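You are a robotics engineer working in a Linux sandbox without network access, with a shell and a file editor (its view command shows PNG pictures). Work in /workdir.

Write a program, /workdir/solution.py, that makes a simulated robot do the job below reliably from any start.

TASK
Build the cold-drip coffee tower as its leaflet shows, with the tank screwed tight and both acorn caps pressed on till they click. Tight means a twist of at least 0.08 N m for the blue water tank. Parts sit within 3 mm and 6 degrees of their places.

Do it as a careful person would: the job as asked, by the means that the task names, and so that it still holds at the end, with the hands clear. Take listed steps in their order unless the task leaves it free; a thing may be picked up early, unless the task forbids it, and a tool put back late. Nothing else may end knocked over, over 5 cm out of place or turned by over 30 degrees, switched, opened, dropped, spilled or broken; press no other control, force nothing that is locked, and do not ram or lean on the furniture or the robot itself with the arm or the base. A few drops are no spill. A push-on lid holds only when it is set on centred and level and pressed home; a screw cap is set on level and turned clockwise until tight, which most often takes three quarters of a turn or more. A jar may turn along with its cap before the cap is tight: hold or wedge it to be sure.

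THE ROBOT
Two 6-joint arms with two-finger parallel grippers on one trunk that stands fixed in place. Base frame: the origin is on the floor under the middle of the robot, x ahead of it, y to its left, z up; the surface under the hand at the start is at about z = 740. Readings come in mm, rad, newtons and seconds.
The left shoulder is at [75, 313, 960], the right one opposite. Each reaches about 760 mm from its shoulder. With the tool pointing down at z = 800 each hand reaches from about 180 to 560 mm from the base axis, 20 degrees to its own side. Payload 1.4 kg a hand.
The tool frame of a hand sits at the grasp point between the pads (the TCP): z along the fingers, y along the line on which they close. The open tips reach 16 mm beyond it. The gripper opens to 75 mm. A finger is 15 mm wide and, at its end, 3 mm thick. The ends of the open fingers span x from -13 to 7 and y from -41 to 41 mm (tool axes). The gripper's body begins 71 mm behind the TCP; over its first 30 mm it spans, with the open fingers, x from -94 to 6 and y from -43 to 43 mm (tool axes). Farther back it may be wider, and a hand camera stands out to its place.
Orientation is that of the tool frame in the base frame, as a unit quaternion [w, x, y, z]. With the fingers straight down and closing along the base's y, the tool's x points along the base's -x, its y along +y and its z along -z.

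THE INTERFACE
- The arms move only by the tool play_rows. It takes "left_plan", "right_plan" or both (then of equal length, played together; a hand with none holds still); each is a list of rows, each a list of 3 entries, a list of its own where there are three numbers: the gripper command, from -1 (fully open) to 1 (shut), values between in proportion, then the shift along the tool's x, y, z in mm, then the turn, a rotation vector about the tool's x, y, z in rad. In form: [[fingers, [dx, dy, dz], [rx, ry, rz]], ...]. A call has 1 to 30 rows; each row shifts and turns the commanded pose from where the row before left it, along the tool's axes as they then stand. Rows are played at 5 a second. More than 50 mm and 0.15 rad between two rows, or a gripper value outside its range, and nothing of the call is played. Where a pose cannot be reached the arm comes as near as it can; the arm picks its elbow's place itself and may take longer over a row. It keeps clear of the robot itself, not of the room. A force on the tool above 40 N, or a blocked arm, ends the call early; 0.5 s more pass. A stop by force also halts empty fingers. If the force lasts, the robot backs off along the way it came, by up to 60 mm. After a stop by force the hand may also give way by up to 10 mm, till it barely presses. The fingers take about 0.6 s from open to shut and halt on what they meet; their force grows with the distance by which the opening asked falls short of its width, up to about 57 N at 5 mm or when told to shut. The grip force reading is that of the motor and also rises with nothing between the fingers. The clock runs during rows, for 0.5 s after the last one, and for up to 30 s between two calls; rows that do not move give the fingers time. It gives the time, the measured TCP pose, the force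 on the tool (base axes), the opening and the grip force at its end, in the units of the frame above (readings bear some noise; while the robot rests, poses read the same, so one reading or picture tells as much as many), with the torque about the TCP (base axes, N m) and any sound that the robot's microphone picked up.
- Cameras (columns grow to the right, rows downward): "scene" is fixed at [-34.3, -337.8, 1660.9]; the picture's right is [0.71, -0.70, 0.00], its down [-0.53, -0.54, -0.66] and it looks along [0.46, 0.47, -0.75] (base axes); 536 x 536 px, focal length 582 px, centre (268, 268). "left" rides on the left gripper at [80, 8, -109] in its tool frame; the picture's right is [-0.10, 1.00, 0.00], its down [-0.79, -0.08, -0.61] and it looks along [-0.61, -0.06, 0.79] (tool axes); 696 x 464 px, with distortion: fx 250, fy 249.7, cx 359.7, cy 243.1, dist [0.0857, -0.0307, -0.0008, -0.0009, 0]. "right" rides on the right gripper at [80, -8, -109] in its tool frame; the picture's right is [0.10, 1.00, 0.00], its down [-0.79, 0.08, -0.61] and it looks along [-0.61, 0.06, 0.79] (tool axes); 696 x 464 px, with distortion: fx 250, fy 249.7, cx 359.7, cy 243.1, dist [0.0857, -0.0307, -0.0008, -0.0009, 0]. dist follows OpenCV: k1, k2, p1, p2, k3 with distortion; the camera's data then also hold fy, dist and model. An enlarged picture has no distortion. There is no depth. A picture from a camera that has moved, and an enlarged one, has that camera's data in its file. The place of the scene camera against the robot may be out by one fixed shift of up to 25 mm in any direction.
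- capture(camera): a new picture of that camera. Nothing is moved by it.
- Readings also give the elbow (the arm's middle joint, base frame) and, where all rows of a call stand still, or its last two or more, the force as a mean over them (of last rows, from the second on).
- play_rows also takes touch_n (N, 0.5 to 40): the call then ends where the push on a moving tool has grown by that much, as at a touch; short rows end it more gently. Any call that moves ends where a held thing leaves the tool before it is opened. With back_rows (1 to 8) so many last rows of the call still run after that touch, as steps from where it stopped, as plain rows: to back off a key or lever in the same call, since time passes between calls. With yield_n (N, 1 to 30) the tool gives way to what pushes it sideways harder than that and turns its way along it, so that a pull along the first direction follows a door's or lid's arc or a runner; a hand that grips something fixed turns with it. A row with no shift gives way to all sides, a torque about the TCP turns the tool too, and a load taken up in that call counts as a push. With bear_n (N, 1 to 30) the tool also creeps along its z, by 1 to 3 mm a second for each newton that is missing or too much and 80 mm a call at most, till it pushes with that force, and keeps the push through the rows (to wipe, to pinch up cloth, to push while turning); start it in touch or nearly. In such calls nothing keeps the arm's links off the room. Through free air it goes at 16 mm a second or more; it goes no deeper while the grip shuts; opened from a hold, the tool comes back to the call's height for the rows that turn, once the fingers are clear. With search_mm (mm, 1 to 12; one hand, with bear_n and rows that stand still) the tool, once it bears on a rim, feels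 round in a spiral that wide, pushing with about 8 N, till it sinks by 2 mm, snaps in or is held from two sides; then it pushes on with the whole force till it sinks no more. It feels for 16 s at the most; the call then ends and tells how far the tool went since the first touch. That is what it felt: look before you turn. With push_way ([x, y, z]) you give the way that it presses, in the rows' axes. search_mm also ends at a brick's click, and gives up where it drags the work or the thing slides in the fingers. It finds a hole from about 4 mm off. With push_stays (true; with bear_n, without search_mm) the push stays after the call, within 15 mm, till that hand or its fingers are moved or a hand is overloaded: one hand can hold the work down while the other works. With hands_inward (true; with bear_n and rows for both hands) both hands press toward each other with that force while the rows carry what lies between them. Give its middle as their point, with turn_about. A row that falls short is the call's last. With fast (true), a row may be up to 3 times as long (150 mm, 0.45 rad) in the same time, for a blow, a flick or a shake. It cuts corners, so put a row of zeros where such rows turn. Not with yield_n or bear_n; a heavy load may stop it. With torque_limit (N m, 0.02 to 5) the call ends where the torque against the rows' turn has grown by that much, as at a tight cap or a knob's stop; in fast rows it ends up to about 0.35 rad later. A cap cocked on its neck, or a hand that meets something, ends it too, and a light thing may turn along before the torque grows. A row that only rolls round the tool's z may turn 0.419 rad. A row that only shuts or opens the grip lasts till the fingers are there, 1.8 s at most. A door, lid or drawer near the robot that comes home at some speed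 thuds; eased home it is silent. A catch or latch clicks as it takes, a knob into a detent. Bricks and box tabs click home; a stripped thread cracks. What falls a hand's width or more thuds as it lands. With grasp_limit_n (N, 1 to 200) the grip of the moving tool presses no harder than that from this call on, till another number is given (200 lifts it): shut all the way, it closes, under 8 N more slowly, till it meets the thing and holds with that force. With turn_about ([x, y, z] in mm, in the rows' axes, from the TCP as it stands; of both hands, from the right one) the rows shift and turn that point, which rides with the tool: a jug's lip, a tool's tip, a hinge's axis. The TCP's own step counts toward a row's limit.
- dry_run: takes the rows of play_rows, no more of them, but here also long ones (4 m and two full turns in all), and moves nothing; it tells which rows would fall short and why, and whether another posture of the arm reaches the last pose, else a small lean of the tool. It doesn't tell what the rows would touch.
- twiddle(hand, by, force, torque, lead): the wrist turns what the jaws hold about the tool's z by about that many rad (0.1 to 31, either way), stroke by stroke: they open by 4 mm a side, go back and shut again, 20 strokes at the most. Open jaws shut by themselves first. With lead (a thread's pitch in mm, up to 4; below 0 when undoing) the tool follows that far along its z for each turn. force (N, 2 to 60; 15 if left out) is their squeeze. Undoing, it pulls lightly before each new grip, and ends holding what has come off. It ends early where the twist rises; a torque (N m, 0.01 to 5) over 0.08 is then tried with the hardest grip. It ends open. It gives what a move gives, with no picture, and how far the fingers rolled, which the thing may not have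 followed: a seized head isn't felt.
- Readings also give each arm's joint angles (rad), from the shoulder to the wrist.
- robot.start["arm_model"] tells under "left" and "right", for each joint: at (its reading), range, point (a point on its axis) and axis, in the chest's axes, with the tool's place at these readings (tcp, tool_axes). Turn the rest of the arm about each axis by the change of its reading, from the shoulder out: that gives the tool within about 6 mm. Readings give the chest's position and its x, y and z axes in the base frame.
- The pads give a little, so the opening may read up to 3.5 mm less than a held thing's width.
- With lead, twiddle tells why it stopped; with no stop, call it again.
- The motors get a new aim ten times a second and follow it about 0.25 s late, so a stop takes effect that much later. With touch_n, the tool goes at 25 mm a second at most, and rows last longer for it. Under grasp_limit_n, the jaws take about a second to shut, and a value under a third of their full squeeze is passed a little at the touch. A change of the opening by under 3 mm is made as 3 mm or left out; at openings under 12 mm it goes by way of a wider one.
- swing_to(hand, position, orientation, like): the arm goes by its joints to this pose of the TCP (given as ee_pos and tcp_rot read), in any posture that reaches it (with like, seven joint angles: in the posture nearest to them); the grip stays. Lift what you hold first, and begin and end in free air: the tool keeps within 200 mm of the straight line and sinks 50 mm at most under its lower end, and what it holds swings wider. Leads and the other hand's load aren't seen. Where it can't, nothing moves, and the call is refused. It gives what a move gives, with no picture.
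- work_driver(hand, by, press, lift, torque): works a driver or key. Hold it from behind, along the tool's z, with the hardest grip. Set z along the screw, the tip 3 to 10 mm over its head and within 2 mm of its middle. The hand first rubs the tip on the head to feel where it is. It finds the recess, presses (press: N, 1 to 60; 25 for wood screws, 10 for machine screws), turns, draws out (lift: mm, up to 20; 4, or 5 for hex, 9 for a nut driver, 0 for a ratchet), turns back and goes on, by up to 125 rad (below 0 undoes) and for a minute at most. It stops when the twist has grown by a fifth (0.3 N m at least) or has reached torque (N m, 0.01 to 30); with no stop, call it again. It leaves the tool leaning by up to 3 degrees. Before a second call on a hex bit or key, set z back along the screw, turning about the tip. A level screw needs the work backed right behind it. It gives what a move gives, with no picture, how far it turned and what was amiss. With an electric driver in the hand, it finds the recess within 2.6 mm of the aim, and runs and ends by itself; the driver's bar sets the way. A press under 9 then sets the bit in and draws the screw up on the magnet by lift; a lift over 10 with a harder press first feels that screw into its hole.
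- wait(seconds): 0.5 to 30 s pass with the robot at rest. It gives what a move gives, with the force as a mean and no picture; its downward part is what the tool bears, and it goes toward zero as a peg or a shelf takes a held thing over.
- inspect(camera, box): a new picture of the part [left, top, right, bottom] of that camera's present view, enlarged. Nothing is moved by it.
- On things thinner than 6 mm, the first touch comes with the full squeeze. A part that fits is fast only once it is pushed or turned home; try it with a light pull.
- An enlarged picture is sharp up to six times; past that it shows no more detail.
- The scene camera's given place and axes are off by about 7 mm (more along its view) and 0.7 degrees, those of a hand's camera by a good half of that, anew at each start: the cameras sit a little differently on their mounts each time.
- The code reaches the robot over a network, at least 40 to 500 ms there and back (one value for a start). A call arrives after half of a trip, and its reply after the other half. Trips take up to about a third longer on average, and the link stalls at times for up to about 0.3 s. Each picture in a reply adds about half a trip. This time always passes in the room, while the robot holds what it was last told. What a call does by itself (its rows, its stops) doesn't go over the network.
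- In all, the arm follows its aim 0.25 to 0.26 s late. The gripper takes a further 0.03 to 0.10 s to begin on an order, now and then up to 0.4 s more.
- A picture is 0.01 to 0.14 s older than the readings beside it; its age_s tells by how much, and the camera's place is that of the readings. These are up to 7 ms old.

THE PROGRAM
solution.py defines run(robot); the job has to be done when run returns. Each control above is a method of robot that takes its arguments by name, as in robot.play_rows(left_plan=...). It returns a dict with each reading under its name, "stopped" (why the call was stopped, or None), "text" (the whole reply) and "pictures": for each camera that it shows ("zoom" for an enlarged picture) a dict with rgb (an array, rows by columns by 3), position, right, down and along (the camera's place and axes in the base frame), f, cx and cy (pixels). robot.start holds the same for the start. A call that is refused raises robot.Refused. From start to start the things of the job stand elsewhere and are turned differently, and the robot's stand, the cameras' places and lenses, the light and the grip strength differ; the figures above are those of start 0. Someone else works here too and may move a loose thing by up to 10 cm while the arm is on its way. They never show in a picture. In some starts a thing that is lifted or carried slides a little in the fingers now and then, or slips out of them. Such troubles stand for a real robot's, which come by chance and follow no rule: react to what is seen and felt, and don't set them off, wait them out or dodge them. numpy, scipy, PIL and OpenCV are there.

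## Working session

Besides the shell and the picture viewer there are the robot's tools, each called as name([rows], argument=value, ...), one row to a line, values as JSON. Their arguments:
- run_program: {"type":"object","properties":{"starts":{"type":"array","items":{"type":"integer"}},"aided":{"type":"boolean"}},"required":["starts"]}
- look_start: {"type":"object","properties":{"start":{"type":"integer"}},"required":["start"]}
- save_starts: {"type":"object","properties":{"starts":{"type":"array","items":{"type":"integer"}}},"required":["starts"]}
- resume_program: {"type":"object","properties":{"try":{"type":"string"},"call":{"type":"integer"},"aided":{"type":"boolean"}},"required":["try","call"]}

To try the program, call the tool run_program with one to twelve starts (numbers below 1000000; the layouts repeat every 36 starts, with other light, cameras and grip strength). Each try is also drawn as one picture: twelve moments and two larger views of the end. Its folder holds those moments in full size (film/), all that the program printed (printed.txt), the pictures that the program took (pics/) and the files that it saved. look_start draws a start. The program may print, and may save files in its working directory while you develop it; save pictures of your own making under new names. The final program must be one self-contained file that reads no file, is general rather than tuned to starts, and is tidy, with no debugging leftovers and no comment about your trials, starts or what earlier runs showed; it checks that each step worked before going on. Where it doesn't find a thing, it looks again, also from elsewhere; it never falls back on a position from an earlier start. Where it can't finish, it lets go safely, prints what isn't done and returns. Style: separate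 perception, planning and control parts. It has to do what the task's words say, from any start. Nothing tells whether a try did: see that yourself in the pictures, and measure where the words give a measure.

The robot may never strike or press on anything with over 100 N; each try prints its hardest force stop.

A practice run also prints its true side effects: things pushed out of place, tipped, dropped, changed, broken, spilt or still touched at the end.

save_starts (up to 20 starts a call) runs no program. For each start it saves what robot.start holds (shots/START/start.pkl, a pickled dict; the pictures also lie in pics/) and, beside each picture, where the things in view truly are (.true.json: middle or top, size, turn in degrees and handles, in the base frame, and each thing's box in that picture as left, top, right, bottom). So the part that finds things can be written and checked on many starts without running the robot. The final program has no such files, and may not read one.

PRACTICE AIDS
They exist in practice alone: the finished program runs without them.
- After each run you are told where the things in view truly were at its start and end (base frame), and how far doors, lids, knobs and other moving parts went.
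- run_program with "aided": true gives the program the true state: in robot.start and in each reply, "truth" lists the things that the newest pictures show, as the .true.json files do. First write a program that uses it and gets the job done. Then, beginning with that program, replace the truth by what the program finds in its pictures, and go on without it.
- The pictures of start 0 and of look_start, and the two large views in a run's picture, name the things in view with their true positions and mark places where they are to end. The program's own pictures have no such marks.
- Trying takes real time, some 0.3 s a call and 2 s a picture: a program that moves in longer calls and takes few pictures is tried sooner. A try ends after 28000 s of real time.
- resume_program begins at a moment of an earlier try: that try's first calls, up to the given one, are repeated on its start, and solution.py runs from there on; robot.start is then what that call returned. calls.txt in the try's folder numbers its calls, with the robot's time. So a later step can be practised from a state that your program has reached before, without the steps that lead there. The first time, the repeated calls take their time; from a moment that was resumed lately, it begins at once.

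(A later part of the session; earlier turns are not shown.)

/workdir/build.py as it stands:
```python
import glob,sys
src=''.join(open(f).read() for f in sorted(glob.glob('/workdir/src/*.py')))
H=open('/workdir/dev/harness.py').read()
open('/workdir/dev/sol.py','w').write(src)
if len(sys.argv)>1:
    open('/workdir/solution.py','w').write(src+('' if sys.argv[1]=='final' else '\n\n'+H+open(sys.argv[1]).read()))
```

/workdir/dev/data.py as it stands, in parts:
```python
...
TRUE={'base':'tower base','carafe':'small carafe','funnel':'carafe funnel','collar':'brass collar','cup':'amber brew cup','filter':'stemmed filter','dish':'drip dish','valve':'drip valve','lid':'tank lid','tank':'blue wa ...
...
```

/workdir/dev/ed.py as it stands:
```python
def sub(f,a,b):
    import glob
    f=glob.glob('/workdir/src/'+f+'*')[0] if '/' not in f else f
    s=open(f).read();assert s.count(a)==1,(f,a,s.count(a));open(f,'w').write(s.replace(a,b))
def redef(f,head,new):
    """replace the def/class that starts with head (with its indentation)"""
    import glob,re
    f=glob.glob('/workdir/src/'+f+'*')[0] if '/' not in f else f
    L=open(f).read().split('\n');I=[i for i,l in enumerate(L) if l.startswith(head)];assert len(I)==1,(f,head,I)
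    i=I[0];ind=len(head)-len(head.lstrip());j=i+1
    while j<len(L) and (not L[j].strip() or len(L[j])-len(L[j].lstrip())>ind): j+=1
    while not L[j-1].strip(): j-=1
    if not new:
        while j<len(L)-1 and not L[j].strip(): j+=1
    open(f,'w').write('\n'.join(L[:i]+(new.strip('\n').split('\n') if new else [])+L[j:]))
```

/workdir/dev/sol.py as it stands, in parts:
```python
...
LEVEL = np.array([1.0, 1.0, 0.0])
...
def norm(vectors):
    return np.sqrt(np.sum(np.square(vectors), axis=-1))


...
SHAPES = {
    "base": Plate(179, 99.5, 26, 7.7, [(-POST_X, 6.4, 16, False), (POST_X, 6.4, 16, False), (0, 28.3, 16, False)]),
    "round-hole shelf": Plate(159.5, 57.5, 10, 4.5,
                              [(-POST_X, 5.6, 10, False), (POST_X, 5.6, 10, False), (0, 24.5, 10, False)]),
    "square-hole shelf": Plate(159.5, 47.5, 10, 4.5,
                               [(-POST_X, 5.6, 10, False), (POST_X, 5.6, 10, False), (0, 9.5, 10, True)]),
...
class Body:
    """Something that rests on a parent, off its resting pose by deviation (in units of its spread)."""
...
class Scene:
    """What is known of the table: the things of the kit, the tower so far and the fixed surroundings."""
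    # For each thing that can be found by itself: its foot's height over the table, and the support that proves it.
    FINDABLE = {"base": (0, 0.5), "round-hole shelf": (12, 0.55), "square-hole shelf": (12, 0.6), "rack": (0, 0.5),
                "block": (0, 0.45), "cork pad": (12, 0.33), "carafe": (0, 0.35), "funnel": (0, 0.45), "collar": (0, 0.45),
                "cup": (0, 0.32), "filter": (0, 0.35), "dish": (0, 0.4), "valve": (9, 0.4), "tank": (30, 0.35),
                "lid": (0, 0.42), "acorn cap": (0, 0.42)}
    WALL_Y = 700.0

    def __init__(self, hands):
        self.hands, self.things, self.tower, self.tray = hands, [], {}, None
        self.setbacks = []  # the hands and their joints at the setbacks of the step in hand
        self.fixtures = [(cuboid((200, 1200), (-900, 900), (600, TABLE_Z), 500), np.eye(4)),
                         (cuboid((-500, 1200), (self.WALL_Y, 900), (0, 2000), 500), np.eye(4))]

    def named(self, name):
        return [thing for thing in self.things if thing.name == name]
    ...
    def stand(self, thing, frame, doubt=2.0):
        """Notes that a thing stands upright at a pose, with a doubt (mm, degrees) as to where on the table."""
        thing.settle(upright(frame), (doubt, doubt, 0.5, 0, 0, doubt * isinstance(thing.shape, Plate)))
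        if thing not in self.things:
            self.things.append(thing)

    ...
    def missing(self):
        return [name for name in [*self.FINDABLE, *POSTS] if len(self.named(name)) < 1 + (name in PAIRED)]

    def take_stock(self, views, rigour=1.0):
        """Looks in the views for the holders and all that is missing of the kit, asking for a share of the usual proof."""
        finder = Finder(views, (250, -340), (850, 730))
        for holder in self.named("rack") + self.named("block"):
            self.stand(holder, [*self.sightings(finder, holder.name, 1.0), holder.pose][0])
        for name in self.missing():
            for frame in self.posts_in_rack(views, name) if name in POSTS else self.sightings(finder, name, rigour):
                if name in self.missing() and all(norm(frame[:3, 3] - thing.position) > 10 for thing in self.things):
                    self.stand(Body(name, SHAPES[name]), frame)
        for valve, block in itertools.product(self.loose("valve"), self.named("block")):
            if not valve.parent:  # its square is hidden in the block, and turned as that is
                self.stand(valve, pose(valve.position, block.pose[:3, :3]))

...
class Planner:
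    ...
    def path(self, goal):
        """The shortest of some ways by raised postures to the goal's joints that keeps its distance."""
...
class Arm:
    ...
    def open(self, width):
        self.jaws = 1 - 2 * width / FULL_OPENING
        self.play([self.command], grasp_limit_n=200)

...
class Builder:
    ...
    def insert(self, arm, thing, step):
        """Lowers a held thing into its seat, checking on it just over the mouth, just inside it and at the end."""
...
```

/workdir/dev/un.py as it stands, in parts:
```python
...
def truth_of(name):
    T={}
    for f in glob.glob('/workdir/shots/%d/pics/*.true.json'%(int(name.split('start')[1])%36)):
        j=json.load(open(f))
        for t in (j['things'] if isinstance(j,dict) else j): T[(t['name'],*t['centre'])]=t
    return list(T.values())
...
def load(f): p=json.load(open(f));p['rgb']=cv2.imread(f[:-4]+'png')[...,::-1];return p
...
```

```bash
cd /workdir && cat > tmp/fs2.py <<'EOF'
import sys; sys.path.insert(0,'/workdir/dev')
from un import *
rows={}
for f in sorted(glob.glob('tmp/fs_*.pkl')):
    name=f[7:-4];R=pickle.load(open(f,'rb'));T=truth_of(name)
    true={}
    for n,c in R.items():
        P=[np.array(u['centre'][:2]) for u in T if u['name']==TRUE.get(n,n)]
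        if len(P)<1+(n=='acorn cap'): P=[o[1][:2,3] for o in sorted(c,key=lambda o:-o[0])[:1+(n=='acorn cap')]]
        true[n]=P
    allp=sum(true.values(),[])
    for n,c in R.items():
        good=min(max([o[0] for o in c if norm(o[1][:2,3]-p)<4 and o[2]==Scene.FINDABLE[n][0]]+[0]) for p in true[n])
        bad=max([o[0] for o in c if min(norm(o[1][:2,3]-p) for p in true[n])>4 or o[2]!=Scene.FINDABLE[n][0]]+[0])
        free=max([o[0] for o in c if min(norm(o[1][:2,3]-p) for p in allp)>15]+[0])
        rows.setdefault(n,[]).append('%2d/%2d/%2d'%(100*good,100*bad,100*free))
for n,r in rows.items(): print('%-8s %.2f'%(n[:8],Scene.FINDABLE[n][1]),*r)
EOF
python3 tmp/fs2.py
```

```text
base     0.50 74/37/35 72/34/34 85/39/29 77/38/ 0 71/31/24 83/36/34 74/35/28 77/33/ 0 68/32/24 84/37/30 81/36/33 74/28/23
round-ho 0.55 78/36/ 0 81/39/ 0 83/40/ 0 81/38/ 0 79/40/ 0 83/39/ 0 78/43/ 0 81/46/14 65/34/ 0 84/40/ 0 79/35/23 81/43/ 0
square-h 0.60 68/47/34 82/48/43 88/54/52 83/48/45 78/48/45 84/47/39 77/51/49 85/52/44 73/48/38 84/49/37 86/51/47 80/45/40
rack     0.50 72/58/ 0 50/38/37 68/59/57 80/67/ 0 70/55/52 77/65/63 69/53/51 61/53/ 0 69/54/50 79/66/ 0 75/61/58 60/50/48
block    0.45 55/37/ 0 47/35/29 68/47/ 0 69/44/41 61/41/38 68/46/41 62/43/ 0 70/50/45 56/37/34 63/46/ 0 73/48/45 54/33/31
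cork pad 0.33 75/47/ 0 58/37/ 0 74/47/ 0 65/43/ 0  0/67/ 0 63/35/ 0 65/33/ 0 63/50/ 0 32/44/ 0 71/35/ 0 71/44/ 0 77/43/ 0
carafe   0.35 67/12/ 8 53/18/ 0 68/14/ 0 67/15/12 66/23/ 0 71/12/ 6 57/18/11 68/20/ 8 38/15/ 0 71/19/ 6 66/16/ 0 56/18/17
funnel   0.45 75/28/ 0 76/24/ 0 76/27/ 0 72/27/ 0 71/25/ 0 76/36/ 0 67/27/ 0 72/25/ 0 68/27/ 0 80/26/ 0 77/26/ 0 78/20/ 0
collar   0.45 76/26/ 0 78/25/ 0 77/27/ 0 78/27/ 0 78/26/ 0 82/28/ 0 73/26/ 0 81/25/ 0 69/25/ 0 80/27/ 0 79/26/ 0 76/27/ 0
cup      0.32 59/13/ 8 53/18/13 61/19/11 55/14/10 58/17/15 63/16/11 54/17/13 58/18/17 56/15/15 60/15/14 58/15/12 60/17/13
filter   0.35 70/13/ 0 63/15/ 0 70/17/ 0 69/14/ 0 69/14/14 74/12/ 0 67/13/ 0 69/16/ 0 73/13/ 0 72/16/ 0 73/17/ 0 68/16/ 0
dish     0.40 76/22/ 0 72/23/ 0 72/28/ 0 73/22/ 0 70/21/ 0 84/22/ 0 71/22/ 0 74/21/ 0 69/20/ 0 65/21/ 0 76/25/ 0 65/21/ 0
valve    0.40 76/21/13 64/25/19 78/20/11 77/21/11 81/18/16 84/20/16 74/21/13 76/21/15 74/20/11 80/19/15 83/24/12 78/23/19
tank     0.35 71/18/ 9 59/18/13 65/24/12 71/22/11 73/25/14 68/24/12 58/19/12 63/23/12 69/22/13 66/22/13 70/23/10 57/22/14
lid      0.42 75/26/ 0 53/22/ 0 62/24/ 0 73/24/ 0 70/25/ 0 76/25/ 0 61/26/ 0 73/26/ 0 67/26/ 0 69/26/ 0 71/27/ 0 68/23/ 0
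acorn ca 0.42 76/13/13 74/22/22 79/22/22 77/17/17 76/22/22 74/16/13 66/27/21 70/22/18 65/22/22 65/20/17 64/23/23 56/18/14
```

```bash
cd /workdir && for r in 016_start11 023_start14 023_start7 048_start11 048_start14 048_start4 051_start13 053_start46 053_start55 098_start80 098_start84; do echo "== $r"; grep -A3 "TEXT.*held thing left" runs/$r/out.txt | grep -v TEXT | sed 's/Setback(.*measured one.)//; s/the left arm stopped.*//' | cut -c1-170 | head -7; tail -1 runs/$r/out.txt | cut -c1-100; done; grep -l "held thing" runs/099*/printed.txt
```

```text
== 016_start11
FAIL  [('run', 1961), ('accomplish', 1858), ('build', 1831), ('fetch', 1825), ('pick', 1615), ('slide', 1432), ('trace', 1427), ('follow', 1413), ('play', 1403)]
CHECKPOINT end call 645 t 928.5 cpu 73 rss 221 08:03
CHECKPOINT end call 645 t 928.5 cpu 73 rss 221 08:03
== 023_start14

  look 9 c150 t209 cpu0.1 carafe sup 0.82 moved [-0.4  0.6 -0.   0.   0.   0. ] hand 0.3
   steer 1 True [-0.3 -0.7 -0.2] rot [-0.1  0.2 -0.1]
CHECKPOINT end call 938 t 1182.4 cpu 117 rss 228 10:06
== 023_start7

  look 49 c374 t523 cpu0.1 collar sup 0.91 moved [ 1.2 -1.1 -0.2  0.   0.   0. ] hand 0.8
   steer 7 True [-0.4  0.7 -0. ] rot [0.4 0.2 0. ]
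CHECKPOINT end call 878 t 1241.7 cpu 114 rss 228 10:11
== 048_start11

  look 31 c300 t450 cpu0.0 socket  sup 0.83 moved [ 1.3 -1.8 -0.1  0.   0.   0. ] hand 0.7
   steer 3 True [ 0.2 -1.   0.1] rot [ 0.2  0.1 -0. ]
CHECKPOINT end call 689 t 1020.2 cpu 62 rss 228 16:47
== 048_start14

not found: square-hole shelf; trying again
not found: square-hole shelf; trying again
CHECKPOINT end call 588 t 788.0 cpu 78 rss 228 16:38
== 048_start4
|5,1,0 g0:8/1 |3,2,0 |1,2,0 |2,1,0 |3,1,0 g0:7/2 |2,1,0 |0,1,0 g45:17/8 move:2/8 |4,0,0 |1,0,0 |0,0,0 |1,0,0 |2,0,0 |1,1,0 |1,1,0 |1,1,0 |3,1,0 |0,1,0 |0,0,0 |2,0,0 g0:6/
before t644.5 547.8 224.1 976.2 w 45.1 g 0.1   squar:548,219,951/-74/0 drip :548,219,948/-75/0
g0 t647.8 550.1 222.7 978.9 w 0.0 g 4.2  stopped in row 2 (left hand): the held thing left the tool; the commanded pose is now the measured one squar:530,225,952/-74/5 dr
CHECKPOINT end call 537 t 647.8 cpu 60 rss 228 16:39
== 051_start13
FAIL  [('build', 1935), ('put_in', 1914), ('fasten', 1838), ('screw_tight', 1815), ('stroke', 1800), ('turn', 1502), ('follow', 1458), ('play', 1448)]
Trying again: 
STEP ('tank', 0)
Not done: tank, lid.
== 053_start46
FAIL  [('build', 1962), ('put_in', 1934), ('fetch', 1927), ('pick', 1700), ('slide', 1491), ('trace', 1486), ('follow', 1472), ('play', 1462)]
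Trying again: 
STEP ('dish', 0)
Not done: tank, lid.
== 053_start55
FAIL  [('build', 1962), ('put_in', 1935), ('carry', 1772), ('go', 1632), ('travel', 1626), ('follow', 1472), ('play', 1462)]
Trying again: 
STEP ('round-hole shelf', 0)
--
FAIL  [('build', 1962), ('put_in', 1934), ('fetch', 1927), ('pick', 1700), ('slide', 1491), ('trace', 1486), ('follow', 1472), ('play', 1462)]
Trying again: 
STEP ('dish', 0)
Not done: acorn cap, lid.
== 098_start80
FAIL  [('build', 2044), ('put_in', 2007), ('fetch', 2000), ('pick', 1746), ('slide', 1529), ('trace', 1524), ('follow', 1510), ('play', 1500)]
Trying again: 
STEP ('dish', 0)
The tower is built.
== 098_start84
FAIL  [('build', 2044), ('put_in', 2007), ('fetch', 2000), ('pick', 1746), ('slide', 1529), ('trace', 1524), ('follow', 1510), ('play', 1500)]
Trying again: 
STEP ('two-pin post', 1)
The tower is built.
```

```bash
cd /workdir && cat src/20_shapes.py
```

```text
# ======================================================================================
# Shapes: each gives a signed distance and the edges that a camera sees on it
# ======================================================================================

def circle(radius, height, step, centre=(0, 0), start=0.0, sweep=2 * np.pi):
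    """Rows of point and tangent along a level arc."""
    count = max(int(radius * sweep / step), int(2 * sweep))
    angle = start + (np.arange(count) + 0.5) * sweep / count
    cos, sin, zero = np.cos(angle), np.sin(angle), np.zeros(count)
    return np.c_[centre[0] + radius * cos, centre[1] + radius * sin, zero + height, -sin, cos, zero]


def segment(first, last, step):
    """Rows of point and tangent along a straight line."""
    span = np.subtract(last, first)
    count = max(int(norm(span) / step), 1)
    share = (np.arange(count)[:, None] + 0.5) / count
    return np.c_[first + share * span, np.tile(unit(span), (count, 1))]


def box_distance(*excesses):
    excess = np.stack(excesses, axis=-1)
    return norm(np.maximum(excess, 0)) + np.minimum(excess.max(axis=-1), 0)


class Lathe:
    """A solid of revolution about z; the profile lists (radius, height) counter-clockwise.

    The rims are those corners of the profile that stand out when it is seen from above.
    """
    CELL = 0.25

    def __init__(self, profile, rims=(), clear=False):
        self.profile, self.rims, self.clear = np.array(profile, float), rims, clear
        self.radius, self.height = self.profile.max(axis=0)
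        self.low = np.array([-self.radius, -self.radius, 0])
        self.high = np.array([self.radius, self.radius, self.height])
        spans = np.roll(self.profile, -1, axis=0) - self.profile
        self.normals = unit(np.c_[spans[:, 1], -spans[:, 0]])
        stations = [corner + share * span for corner, span in zip(self.profile, spans)
                    for share in np.arange(0, 1, 10 / norm(span))]
        self.skin = np.vstack([circle(radius, height, 10)[:, :3] for radius, height in stations if radius > 0])
        grid = np.stack(np.meshgrid(np.arange(0, self.radius + 1, self.CELL),
                                    np.arange(0, self.height + 1, self.CELL), indexing="ij"), axis=-1) + 1e-6
        self.table = np.full(grid.shape[:2], np.inf)
        inside = np.zeros(grid.shape[:2], bool)
        for corner, span in zip(self.profile, spans):
            offset = grid - corner
            if corner[0] > 0 or span[0] > 0:
                share = np.clip(offset @ span / (span @ span), 0, 1)
                self.table = np.minimum(self.table, norm(offset - share[..., None] * span))
            if span[1]:
                share = offset[..., 1] / span[1]
                inside ^= (share > 0) & (share < 1) & (offset[..., 0] < share * span[0])
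        self.table[inside] *= -1

    def distance(self, points):
        radius, height = np.hypot(points[..., 0], points[..., 1]), points[..., 2]
        near_radius, near_height = np.minimum(radius, self.radius), np.clip(height, 0, self.height)
        inner = self.table[np.rint(near_radius / self.CELL).astype(int), np.rint(near_height / self.CELL).astype(int)]
        outer = np.hypot(radius - near_radius, height - near_height)
        return np.where(outer > 0, np.hypot(outer, inner), inner)

    def top_edges(self, step):
        return np.vstack([circle(*self.profile[index], step) for index in self.rims])

    def edges(self, eye, step):
        eye_radius, eye_angle = np.hypot(eye[0], eye[1]) + 1e-9, np.arctan2(eye[1], eye[0])
        rows = []
        for index, (radius, height) in enumerate(self.profile):
            before, after = self.normals[index - 1], self.normals[index]
            end = self.profile[(index + 1) % len(self.profile)]
            if radius > 0:
                ring = circle(radius, height, step)
                sight = np.c_[ring[:, :2] @ eye[:2] / radius - radius, eye[2] - ring[:, 2]]
                faces = (sight @ before > 0).astype(int) + (sight @ after > 0)
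                crease = before @ after < (0.8 if max(before[1], after[1]) > 0.99 else 0.6)
                rows.append(ring[(faces == 1) | ((faces == 2) & crease)])
            if after[0] > 0.05:
                cos = (radius - after[1] * (eye[2] - height) / after[0]) / eye_radius
                for angle in eye_angle + np.arccos(cos) * np.array([-1, 1]) if abs(cos) < 1 else ():
                    out = np.array([np.cos(angle), np.sin(angle), 0])
                    rows.append(segment(radius * out + height * UP, end[0] * out + end[1] * UP, step))
        return np.vstack(rows)


class Plate:
    """A board with rounded corners; holes lie along x as (x, half width, depth, is square)."""
    clear = False

    def __init__(self, length, width, height, corner, holes=()):
        self.height, self.corner, self.holes = height, corner, holes
        self.high = np.array([length / 2, width / 2, height])
        self.low = self.high * [-1, -1, 0]
        self.radius = norm(self.high[:2])
        self.skin = np.vstack([self.rim(0.0, 10), self.rim(height, 10)])[:, :3]

    def distance(self, points):
        x, y, z = np.moveaxis(points, -1, 0)
        inner = self.high[:2] - self.corner
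        rim = box_distance(np.abs(x) - inner[0], np.abs(y) - inner[1]) - self.corner
        result = box_distance(rim, np.abs(z - self.height / 2) - self.height / 2)
        for centre, half, depth, square in self.holes:
            wall = half - (np.maximum(np.abs(x - centre), np.abs(y)) if square else np.hypot(x - centre, y))
            result = np.maximum(result, wall if depth >= self.height else np.minimum(wall, z - self.height + depth))
        return result

    def rim(self, height, step):
        rows = []
        centres = (self.high[:2] - self.corner) * np.array([[1, 1], [-1, 1], [-1, -1], [1, -1]])
        for quarter, centre in enumerate(centres):
            angle = quarter * np.pi / 2
            out = self.corner * np.array([np.cos(angle), np.sin(angle)])
            rows.append(circle(self.corner, height, step, centre, angle, np.pi / 2))
            rows.append(segment([*(centres[quarter - 1] + out), height], [*(centre + out), height], step))
        return np.vstack(rows)

    def top_edges(self, step):
        rows = [self.rim(self.height, 1.5 * step)]
        for centre, half, _, square in self.holes:
            if square:
                corners = [[centre + x * half, y * half, self.height] for x, y in ((1, 1), (-1, 1), (-1, -1), (1, -1))]
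                rows += [segment(corners[k - 1], corners[k], step) for k in range(4)]
            else:
                rows.append(circle(half, self.height, step, (centre, 0)))
        return np.vstack(rows)

    def edges(self, eye, step):
        foot = self.rim(0.0, 3 * step)
        facing = np.sum(np.cross(foot[:, 3:], UP) * (eye - foot[:, :3]), axis=1) > 0
        return np.vstack([self.top_edges(step), foot[facing]])


class Convex:
    """The convex hull of some corners, with points strewn over its skin."""
    clear = False

    def __init__(self, corners, step=9.0):
        corners = np.array(corners, float)
        hull = ConvexHull(corners)
        self.low, self.high = corners.min(axis=0), corners.max(axis=0)
        self.planes = np.unique(hull.equations.round(6), axis=0)
        shares = np.array([(a, b, 24 - a - b) for a in range(25) for b in range(25 - a)]) / 24
        points = np.vstack([corners, *(shares @ corners[hull.simplices])])
        self.skin = points[np.unique(np.rint(points / step), axis=0, return_index=True)[1]]
        self.skin = np.unique(np.vstack([corners, self.skin]), axis=0)

    def distance(self, points):
        return (points @ self.planes[:, :3].T + self.planes[:, 3]).max(axis=-1)


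def cuboid(xs, ys, zs, step=12.0):
    return Convex(list(itertools.product(xs, ys, zs)), step)


class Padded:
    """A shape grown by a margin."""

    def __init__(self, shape, margin):
        self.shape, self.margin, self.low, self.high = shape, margin, shape.low - margin, shape.high + margin

    def distance(self, points):
        return self.shape.distance(points) - self.margin


class Wire:
    """Bare lines, each given by its corners."""

    def __init__(self, lines):
        self.lines = lines

    def edges(self, _eye, step):
        return np.vstack([segment(first, last, step) for line in self.lines for first, last in zip(line, line[1:])])


class Keyed(Lathe):
    """A solid of revolution with a square shank of some half width between two heights."""

    def __init__(self, profile, rims, half, low, high):
        super().__init__(profile, rims)
        self.shank = cuboid((-half, half), (-half, half), (low, high))
        corners = [(half, half), (-half, half), (-half, -half), (half, -half)]
        self.wire = Wire([[(*corners[k - 1], low), (*corners[k], low), (*corners[k], high)] for k in range(4)])

    def distance(self, points):
        return np.minimum(super().distance(points), self.shank.distance(points))

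    def edges(self, eye, step):
        return np.vstack([super().edges(eye, step), self.wire.edges(eye, step)])


def hidden(points, eye, solids):
    """Which points are screened from the eye by any of the (shape, pose) solids."""
    result = np.zeros(len(points), bool)
    for shape, frame in solids:
        local = inverse(frame)
        start = apply(local, points)
        ray = apply(local, eye) - start
        length = norm(ray)
        ray = ray / length[:, None] + 1e-9
        bounds = np.sort([(shape.low - start) / ray, (shape.high - start) / ray], axis=0)
        at, leave = np.maximum(bounds[0].max(axis=1), 0.8), np.minimum(bounds[1].min(axis=1), length)
        live = np.nonzero((at < leave) & ~result)[0]
        while len(live):
            gap = shape.distance(start[live] + at[live, None] * ray[live])
            result[live[gap < -0.2]] = True
            at[live] += np.maximum(gap, 1.2)
            live = live[(gap >= -0.2) & (at[live] < leave[live])]
    return result
```

```bash
cd /workdir && cat > tmp/e.py <<'EOF'
import sys; sys.path.insert(0,'/workdir/dev')
from ed import *
sub('44','''    # For each thing that can be found by itself: its foot's height over the table, and the support that proves it.
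    FINDABLE = {"base": (0, 0.5), "round-hole shelf": (12, 0.55), "square-hole shelf": (12, 0.6), "rack": (0, 0.5),
                "block": (0, 0.45), "cork pad": (12, 0.33), "carafe": (0, 0.35), "funnel": (0, 0.45), "collar": (0, 0.45),
                "cup": (0, 0.32), "filter": (0, 0.35), "dish": (0, 0.4), "valve": (9, 0.4), "tank": (30, 0.35),
                "lid": (0, 0.42), "acorn cap": (0, 0.42)}
''','''    # For each thing that can be found by itself: its foot's height over the table, and the support that proves it.
    # The plain cork pad comes last, when the round things that could pass for it have claimed their places.
    FINDABLE = {"base": (0, 0.5), "round-hole shelf": (12, 0.55), "square-hole shelf": (12, 0.6), "rack": (0, 0.45),
                "block": (0, 0.42), "carafe": (0, 0.35), "funnel": (0, 0.45), "collar": (0, 0.45), "cup": (0, 0.32),
                "filter": (0, 0.35), "dish": (0, 0.4), "valve": (9, 0.4), "tank": (30, 0.35), "lid": (0, 0.42),
                "acorn cap": (0, 0.42), "cork pad": (12, 0.3)}
''')
sub('44','''                if name in self.missing() and all(norm(frame[:3, 3] - thing.position) > 10 for thing in self.things):
                    self.stand(Body(name, SHAPES[name]), frame)
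''','''                if name in self.missing() and self.is_vacant(name, frame):
                    self.stand(Body(name, SHAPES[name]), frame)
''')
sub('44','''    def take_stock(self''','''    def is_vacant(self, name, frame):
        """Whether no known thing stands where one of a kind is taken to be; the base may stand under its tower."""
        return name == "base" or all(norm((frame[:3, 3] - thing.position) * LEVEL) > 14 for thing in self.things)

    def take_stock(self''')
EOF
python3 tmp/e.py; python3 build.py; for r in runs/103_*; do echo "== $r"; awk '/^STEP/{s=$0;n=0} /^   lower/{n++} /^CHECKPOINT/{if(n>4 && s!~/tank/) printf "%s lowers %d; ", s, n; if (s~/tank/) printf "tank lowers %d; ", n} /^Trying/{printf "%s ", substr($0,1,90)} /steer.*False/{printf "steerFalse %s; ", s} /^  look/{for(i=1;i<=NF;i++) if($i=="sup" && $(i+1)<0.55) printf "[%s %s %s] ", $2,$(i-1),$(i+1)} /TEXT/{if ($0!~/snap/) printf "%s; ", substr($0,1,100)} END{print ""}' $r/out.txt; done | cut -c1-900
```

```text
== runs/103_start121
steerFalse STEP ('socket post', 1); tank lowers 48; 
== runs/103_start126
steerFalse STEP ('round-hole shelf', 0); [121 tank 0.51] [122 tank 0.50] [123 tank 0.51] [124 tank 0.53] tank lowers 52; 
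== runs/103_start144
tank lowers 46; 
== runs/103_start148
STEP ('socket post', -1) lowers 7; steerFalse STEP ('square-hole shelf', 0); tank lowers 48; 
== runs/103_start154
STEP ('two-pin post', 1) lowers 6; steerFalse STEP ('collar', 0); steerFalse STEP ('square-hole shelf', 0); tank lowers 47; 
== runs/103_start158
STEP ('two-pin post', 1) lowers 7; Trying again: the filter isn't where it should be. steerFalse STEP ('acorn cap', -1); steerFalse STEP ('valve', 0); tank lowers 49; 
== runs/103_start161
STEP ('two-pin post', 1) lowers 6; steerFalse STEP ('round-hole shelf', 0); [59 cup 0.46] steerFalse STEP ('square-hole shelf', 0); [125 tank 0.50] [126 tank 0.53] [127 tank 0.52] [128 tank 0.54] [129 tank 0.52] [189 square- 0.50] tank lowers 45; 
== runs/103_start57
tank lowers 44; 
== runs/103_start58
Trying again: not found: lid. Trying again: not found: lid. Trying again: not found: lid. Trying again: not found: lid. 
== runs/103_start61
   TEXT 150 stopped in row 8 (left hand): the held thing left the tool; the commanded pose is now th; Trying again: the left arm stopped: stopped in row 8 (left hand): the held thing left the  Trying again: not found: funnel. Trying again: not found: funnel. Trying again: not found: funnel. 
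== runs/103_start62
steerFalse STEP ('round-hole shelf', 0); steerFalse STEP ('square-hole shelf', 0); steerFalse STEP ('acorn cap', -1); [122 tank 0.54] tank lowers 46; 
== runs/103_start64
steerFalse STEP ('filter', 0); tank lowers 45; 
```

```bash
cd /workdir && grep -h "steer.*False" runs/103_*/out.txt | cut -c1-120; for r in 154 158 161; do echo == $r; awk "/^STEP \('two-pin post', 1/{p=1} p{print} /^CHECKPOINT 3/{p=0}" runs/103_start$r/out.txt | cut -c1-215 | sed -n 5,22p; done
```

```text
   steer 15 False [-0.2 -0.8  1.4] rot [-0.1 -0.1  0. ]
   steer 15 False [-0.5 -1.4 -0.1] rot [-0.2  0.3 -0.1]
   steer 5 False [5.4 1.1 3.2] rot [ 0.5 -1.4 -0.1]
   steer 15 False [ 1.2 -0.3  1.4] rot [ 0.1 -0.3 -0.1]
   steer 5 False [1.5 1.2 1. ] rot [ 0.2 -0.6  0.2]
   steer 15 False [-1.6  2.  -1. ] rot [0.5 0.5 0.1]
   steer 15 False [-1.2  0.2 -1. ] rot [0.2 0.3 0.1]
   steer 15 False [ 0.4 -0.2  0.4] rot [ 0.1 -0.1 -0.1]
   steer 15 False [-0.6  0.1 -1. ] rot [0.3 0.3 0.2]
   steer 15 False [-2.9 -2.3 -1.1] rot [-0.5  0.7 -0.2]
   steer 15 False [1.2 0.5 0.7] rot [ 0.5 -0.5 -0. ]
   steer 15 False [ 2.2 -1.4  2.2] rot [-0.2 -0.1 -0. ]
   steer 15 False [ 1.  -0.6  1.5] rot [-0.  -0.3 -0.2]
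== 154
  look 23 c213 t326 cpu0.1 two-pin sup 0.80 moved [-2.   0.2 -0.6  1.3  2.2 -0.1] hand 0.0
  look 24 c217 t336 cpu1.2 two-pin sup 0.64 moved [ 0.1 -1.3  0.  -0.4 -2.  -0.1] tower 81 75 91 off seat [-4.7  1.9 39.5] tilt 1.8 hand 1.2 1.8
   lower 1 True -3.2,0.4,4.1 -3.8,0.3,0.1 rot [-0.   1.1  0.1]
  look 25 c221 t341 cpu1.1 two-pin sup 0.67 moved [-0.1 -0.3 -0.1 -0.  -0.1 -0. ] tower 82 77 89 off seat [-3.9  0.3 21. ] tilt 1.0 hand 1.2 1.8
   lower 3 True -3.9,0.3,4.0 -1.9,-0.2,4.2 -1.5,-0.7,1.9 -0.0,-0.8,-0.1 rot [ 0.1  0.6 -0.2]
  look 26 c226 t346 cpu1.4 two-pin sup 0.66 moved [-0.1  0.1  0.1 -0.1 -0.1  0.1] tower 81 78 91 off seat [-0.1 -0.6 17. ] tilt 0.6 hand 1.5 1.8
   lower 9 False -0.1,-0.6,8.0 3.7,0.9,7.7 3.0,-0.5,6.9 -0.5,-0.3,4.1 -0.5,0.1,3.7 0.2,-0.2,3.7 0.5,0.1,3.4 0.6,0.3,3.1 3.2,-0.3,3.2 2.2,0.8,2.8 rot [ 0.1 -0.3 -0.1]
  look 27 c237 t359 cpu1.3 two-pin sup 0.70 moved [-2.7 -0.4  0.3  0.1  1.8 -0.1] tower 82 78 90 off seat [-0.6  0.1 12.1] tilt 1.5 hand 1.6 1.8
  look 28 c240 t363 cpu1.4 two-pin sup 0.67 moved [-0.5  0.  -0.6 -0.   0.2 -0. ] tower 84 76 89 off seat [-0.4  0.4 20.5] tilt 2.0 hand 1.5 1.7
   lower 0 True -0.4,0.4,-0.5 rot [0.3 2.  0. ]
  look 29 c242 t363 cpu1.3 two-pin sup 0.65 moved [-0.   0.1  0.   0.   0.   0. ] tower 84 78 89 off seat [-0.3  0.4 20.6] tilt 2.0 hand 1.6 1.7
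   lower 13 True -0.3,0.4,11.6 0.5,0.5,11.7 1.9,0.2,11.6 0.9,0.3,10.3 1.3,-0.0,9.9 0.4,0.3,8.4 0.7,0.6,8.1 1.8,-0.7,8.2 1.5,0.0,8.1 0.3,0.3,5.0 1.1,0.6,3.4 0.6,0.2,2.8 0.6,0.0,2.8 1.4,-0.6,-2.4 rot [ 0.  -0.  -0.1]
  look 30 c257 t383 cpu1.3 two-pin sup 0.73 moved [-1.5  0.1  0.2  0.2  1.1 -0.1] tower 83 79 85 off seat [-0.4 -0.5  6.8] tilt 1.1 hand 1.5 1.8
   lower 3 True -0.4,-0.5,6.1 -0.5,0.7,2.1 -0.5,0.8,0.7 -0.5,-0.1,-1.5 rot [0.2 0.9 0.1]
  look 31 c262 t389 cpu1.5 two-pin sup 0.78 moved [ 0.3 -0.7  0.8 -0.  -0.  -0.1] tower 85 79 84 off seat [-0.4 -0.5  0.3] tilt 0.9 hand 2.1 2.0
   shut left 17.4 tilt 52 head -4 hand moved [-0.1 -0.7 -0.1  0.1 -0.1  0.1]
  look 32 c269 t399 cpu1.4 two-pin sup 0.69 moved [-0.7  0.  -0.  -0.1  0.1 -0. ] tower 81 78 90 off seat [-0.2 -0.4  0.1] tilt 0.2 hand 1.7 1.7
CHECKPOINT 3 call 269 t 398.6 cpu 97 rss 235 11:50
== 158
  look 23 c196 t286 cpu0.1 two-pin sup 0.69 moved [-0.6 -1.8  3.5 -0.4  0.4  0. ] hand 0.0
  look 24 c200 t297 cpu1.2 two-pin sup 0.65 moved [-0.  -2.8 -1.  -0.9 -0.8 -0.1] tower 91 75 88 off seat [-6.9 -4.2 25.6] tilt 1.5 hand 1.4 1.1
   lower 2 True -1.8,-1.7,4.8 -0.9,-1.9,1.8 -1.3,-0.8,-1.5 rot [-0.   0.7 -0.2]
  look 25 c205 t303 cpu1.2 two-pin sup 0.69 moved [ 0.4 -0.3  0.4 -0.1 -0.1 -0. ] tower 90 72 82 off seat [-1.3 -0.9 19.9] tilt 0.6 hand 1.4 1.2
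   lower 1 True -1.3,-0.9,2.9 -1.5,-1.1,0.1 rot [-0.1  0.7  0. ]
  look 26 c208 t306 cpu1.2 two-pin sup 0.67 moved [-0.2  0.1 -0.1  0.   0.   0. ] tower 89 73 81 off seat [-1.6 -0.9 17. ] tilt 0.7 hand 1.5 1.2
   lower 14 False -1.6,-0.9,8.0 1.5,1.8,9.9 1.5,0.9,9.7 1.3,1.1,8.4 2.3,1.2,7.3 2.2,1.3,7.4 2.0,1.4,7.4 2.0,1.4,7.6 1.8,0.5,7.5 1.8,0.8,7.4 0.8,0.8,7.2 1.0,0.1,7.3 1.0,-0.2,7.1 0.8,0.8,6.9 -0.9,-1.2,7.2 rot [-0.3  0
  look 27 c224 t322 cpu1.2 two-pin sup 0.63 moved [ 0.4  1.5 -2.3  0.1 -0.1  0.2] tower 90 73 75 off seat [-0.7  0.8 13.8] tilt 0.2 hand 0.9 1.2
  look 28 c227 t325 cpu1.2 two-pin sup 0.69 moved [-1.  -0.3 -0.5  0.2  0.4 -0.1] tower 90 73 83 off seat [-4.2  0.5 20.1] tilt 1.2 hand 1.1 1.2
   lower 0 True -4.2,0.5,-0.9 rot [-0.3  1.1 -0. ]
  look 29 c229 t325 cpu1.3 two-pin sup 0.70 moved [ 0.1  0.   0.   0.  -0.  -0. ] tower 92 71 85 off seat [-4.2  0.6 20.1] tilt 1.1 hand 1.1 1.2
   lower 12 True -4.2,0.6,3.1 -3.6,-0.4,3.4 -3.2,0.1,3.4 -1.4,0.3,5.1 4.9,1.7,11.1 2.8,1.7,9.5 2.8,1.0,9.5 1.5,-0.0,8.2 1.4,0.2,7.0 0.5,-0.0,3.7 1.3,0.5,1.9 1.1,0.4,0.5 0.0,0.1,-3.1 rot [ 0.1  0.  -0. ]
  look 30 c243 t342 cpu1.4 two-pin sup 0.63 moved [ 1.   0.6  0.6 -0.1 -0.4  0.1] tower 90 71 76 off seat [ 0.8  1.3 14.6] tilt 0.4 hand 0.7 1.4
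   lower 4 True 0.8,1.3,5.6 0.7,0.5,5.8 0.1,-0.1,3.3 0.0,-0.1,1.8 -0.2,-0.5,-2.3 rot [ 0.   0.2 -0.1]
  look 31 c249 t348 cpu1.4 two-pin sup 0.71 moved [ 0.3 -0.1  0.1 -0.1 -0.1  0. ] tower 88 72 76 off seat [ 0.  -0.4  6.7] tilt 0.1 hand 0.7 1.4
   lower 4 True 0.0,-0.4,6.0 0.0,-0.4,5.5 -0.1,-0.2,3.6 0.1,-0.4,0.9 0.7,-0.3,-0.6 rot [ 0.  -0.1  0.1]
  look 32 c255 t354 cpu0.7 two-pin sup 0.76 moved [ 0.  -0.2 -0.  -0.   0.  -0. ] tower 89 81 76 off seat [ 0.5 -0.2  0. ] tilt 0.1 hand 0.8 1.5
   shut left 17.5 tilt 69 head -23 hand moved [ 0.  -0.3  0.1  0.  -0.  -0. ]
== 161
  look 23 c196 t278 cpu0.1 two-pin sup 0.70 moved [-0.2 -0.8 -1.1  0.3  1.1 -0.1] hand 0.0
  look 24 c200 t286 cpu1.2 two-pin sup 0.63 moved [ 1.8  0.3  1.8 -0.1 -0.2  0.1] tower 83 67 84 off seat [-0.8  3.1 41.3] tilt 0.3 hand 1.5 1.8
   lower 1 True -2.3,0.9,5.5 -5.8,0.6,-2.5 rot [-0.   1.   0.2]
  look 25 c204 t291 cpu1.1 two-pin sup 0.66 moved [-0.1  1.7 -0.4  0.  -0.3  0.2] tower 83 65 85 off seat [-6.   2.6 17.9] tilt 0.7 hand 1.8 2.2
   lower 26 False -6.0,2.6,8.9 -3.2,1.8,9.6 -2.4,0.8,9.4 -1.9,-0.1,9.8 -2.7,-0.1,7.0 -0.5,-0.3,7.0 0.9,-0.7,5.4 0.9,-0.6,5.4 1.1,-0.1,5.5 1.1,-0.2,5.5 1.1,-0.2,5.5 1.1,0.0,5.6 -0.1,-0.3,5.3 1.6,0.3,5.2 1.6,-0.5,5.3 
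  look 26 c232 t317 cpu1.3 two-pin sup 0.66 moved [ 0.  -0.5  0.1  0.  -0.4 -0.1] tower 84 69 87 off seat [ 0.4 -0.4 12.4] tilt 0.4 hand 1.6 2.2
  look 27 c235 t320 cpu1.3 two-pin sup 0.65 moved [-0.2 -0.3 -0.3 -0.   0.5 -0. ] tower 81 65 86 off seat [-2.4 -0.3 22.6] tilt 0.5 hand 1.5 2.2
   lower 8 True -2.4,-0.3,1.6 -2.4,0.7,1.3 -1.7,0.0,1.9 0.7,0.6,2.5 3.5,0.4,2.7 4.3,-0.5,2.0 4.1,-0.7,2.0 3.8,-0.6,1.7 0.8,-1.3,0.4 rot [-0.1  0.  -0.1]
  look 28 c245 t330 cpu1.1 two-pin sup 0.68 moved [-0.  -0.1 -0.1 -0.  -0.1 -0. ] tower 83 65 89 off seat [ 0.6 -1.2 21.3] tilt 0.1 hand 1.4 2.3
   lower 3 True 0.6,-1.2,4.3 -0.3,-0.4,2.8 -0.0,-0.3,1.4 -1.7,-0.7,-2.6 rot [0.  0.2 0. ]
  look 29 c250 t334 cpu1.3 two-pin sup 0.66 moved [ 0.6 -0.2  0.6 -0.1 -0.5  0. ] tower 84 67 87 off seat [-0.9 -1.  15.2] tilt 0.3 hand 1.5 2.3
   lower 3 True -0.9,-1.0,6.2 -1.0,-0.2,5.7 -0.3,-0.5,3.8 -0.1,-0.8,-0.1 rot [-0.1 -0.1 -0. ]
  look 30 c255 t339 cpu1.6 two-pin sup 0.67 moved [ 0.2  0.3  0.3  0.1 -0.3 -0. ] tower 84 71 86 off seat [ 0.1 -0.6  9.2] tilt 0.4 hand 1.8 2.2
   lower 4 True 0.1,-0.6,8.5 0.2,-0.1,6.3 -0.2,-0.6,4.0 0.2,0.6,2.2 0.5,0.3,-0.6 rot [-0.   0.   0.1]
  look 31 c261 t345 cpu1.5 two-pin sup 0.81 moved [-0.3 -0.6 -0.   0.   0.3 -0.1] tower 83 72 89 off seat [ 0.3 -0.5  0.2] tilt 0.3 hand 1.7 2.2
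   shut left 17.4 tilt 40 head -1 hand moved [-0.2  0.1  0.3 -0.  -0.3 -0.1]
  look 32 c268 t354 cpu1.5 two-pin sup 0.75 moved [ 0.5 -0.7  0.1  0.1  0.2 -0.1] tower 85 71 87 off seat [ 0.3 -0.4  0.1] tilt 0.2 hand 2.1 2.3
CHECKPOINT 3 call 268 t 354.1 cpu 100 rss 239 11:50
```

```bash
cd /workdir && for r in 57 62 64 158 154 148 144 161 126 121; do echo "== $r $(grep -c twists runs/103_start$r/out.txt) $(grep -h '   press' runs/103_start$r/out.txt | cut -c4-30 | tr '\n' ' ')"; grep "twists" runs/103_start$r/out.txt | tail -2 | cut -c1-200; done
```

```text
== 57 13 press True 15 N {'snap'} -0 press True 15 N {'snap'} -0 
   twists c1117 height 0.67 head 47..-47 w0.3 28 w0.1 25 w0.0 29 w-0.0 31 w-0.0 18 w0.0 23 w0.0 27 w-0.0 20 w0.0 21 w-0.0 35 w-0.0 32 False 
   twists c1169 height 0.25 head 47..8 w-0.0 24 w-0.0 25 w-0.0 34 w-0.0 32 w1.7 48 w8.5 True 
== 62 13 press True 15 N {'snap'} 1. press True 12 N {'snap'} -0 
   twists c1226 height 0.55 head 48..-47 w-0.3 37 w-0.2 51 w-0.2 40 w-0.3 39 w-0.2 41 w-0.3 42 w-0.3 56 w-0.3 50 w-0.3 58 w-0.2 60 w-0.2 67 False 
   twists c1276 height 0.20 head 48..3 w-0.2 38 w-0.2 33 w-0.1 39 w-0.1 48 w-0.1 52 w4.3 80 w9.1 True 
== 64 13 press True 15 N {'snap'} -0 press True 12 N {'snap'} 0. 
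   twists c1162 height 0.54 head 47..-46 w-0.0 15 w-0.0 23 w0.0 9 w-0.0 12 w-0.1 7 w-0.1 11 w-0.1 15 w-0.2 15 w-0.2 21 w-0.4 32 w-0.2 36 False 
   twists c1215 height 0.26 head 45..-2 w-0.3 29 w-0.3 26 w-0.3 26 w-0.2 28 w-0.1 32 w2.7 41 w8.4 True 
== 158 13 press True 15 N {'snap'} -0 press True 12 N {'snap'} 1. 
   twists c1354 height 0.51 head 47..-47 w-0.6 18 w-0.6 22 w-0.6 10 w-0.6 15 w-0.7 7 w-0.6 4 w-0.6 17 w-0.6 20 w-0.6 17 w-0.6 35 w-0.6 20 False 
   twists c1403 height 0.13 head 47..-3 w-0.2 22 w-0.2 14 w-0.2 19 w-0.2 20 w-0.2 21 w0.0 28 w7.8 True 
== 154 13 press True 15 N {'snap'} 1. press True 12 N {'snap'} -1 
   twists c1222 height 0.63 head 47..-47 w-0.5 44 w-0.5 41 w-0.4 38 w-0.5 33 w-0.4 26 w-0.4 34 w-0.4 40 w-0.4 46 w-0.4 53 w-0.5 45 w-0.5 53 False 
   twists c1269 height 0.29 head 45..6 w-0.3 27 w-0.3 40 w-0.3 33 w-0.2 44 w0.9 47 w8.4 True 
== 148 13 press True 15 N {'snap'} 1. press True 18 N {'snap'} -1 
   twists c1243 height 0.69 head 48..-47 w-0.5 11 w-0.5 10 w-0.5 6 w0.0 10 w-0.1 15 w0.0 20 w0.1 18 w-0.4 30 w-0.5 31 w-0.6 29 w-0.6 32 False 
   twists c1291 height 0.33 head 46..-2 w-0.2 7 w-0.5 15 w-0.7 8 w-0.2 16 w-0.3 20 w2.0 33 w8.4 True 
== 144 13 press True 12 N {'snap'} 1. press True 18 N {'snap'} -0 
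   twists c1153 height 0.55 head 48..-47 w-0.4 4 w-1.0 6 w-0.8 7 w-0.5 10 w-0.3 10 w-0.4 16 w-0.3 7 w-0.4 9 w-0.5 17 w-0.5 16 w-0.5 18 False 
   twists c1211 height 0.16 head 45..3 w-0.2 2 w-0.3 7 w-0.4 11 w-0.1 16 w1.3 27 w7.6 True 
== 161 13 press True 15 N {'snap'} 0. press True 18 N {'snap'} -0 
   twists c1221 height 0.66 head 47..-47 w-0.7 0 w-0.8 0 w-0.4 -2 w-0.3 2 w-0.3 5 w-0.3 9 w-0.3 24 w-0.6 21 w-0.6 26 w-0.7 32 w-0.7 33 False 
   twists c1273 height 0.28 head 45..-0 w0.3 6 w0.2 11 w0.6 13 w1.1 19 w1.2 19 w2.4 34 w7.7 True 
== 126 13 press True 18 N {'snap'} -0 press True 18 N {'snap'} -0 
   twists c1239 height 0.58 head 49..-48 w-0.3 4 w-0.3 18 w-0.3 10 w-0.3 12 w-0.4 12 w-0.4 6 w-0.4 8 w-0.4 11 w-0.4 17 w-0.4 23 w-0.4 29 False 
   twists c1290 height 0.27 head 47..-1 w-0.3 7 w-0.4 14 w-0.4 21 w-0.4 24 w-0.4 21 w2.6 42 w8.6 True 
== 121 13 press True 15 N {'snap'} 0. press True 15 N {'snap'} -0 
   twists c1215 height 0.53 head 48..-47 w-0.1 17 w-0.1 21 w-0.1 13 w-0.1 13 w-0.1 13 w-0.1 18 w-0.1 20 w-0.1 23 w-0.0 29 w0.0 38 w0.0 31 False 
   twists c1260 height 0.11 head 46..8 w-0.1 10 w-0.1 17 w-0.1 15 w-0.0 7 w3.0 25 w8.5 True 
```

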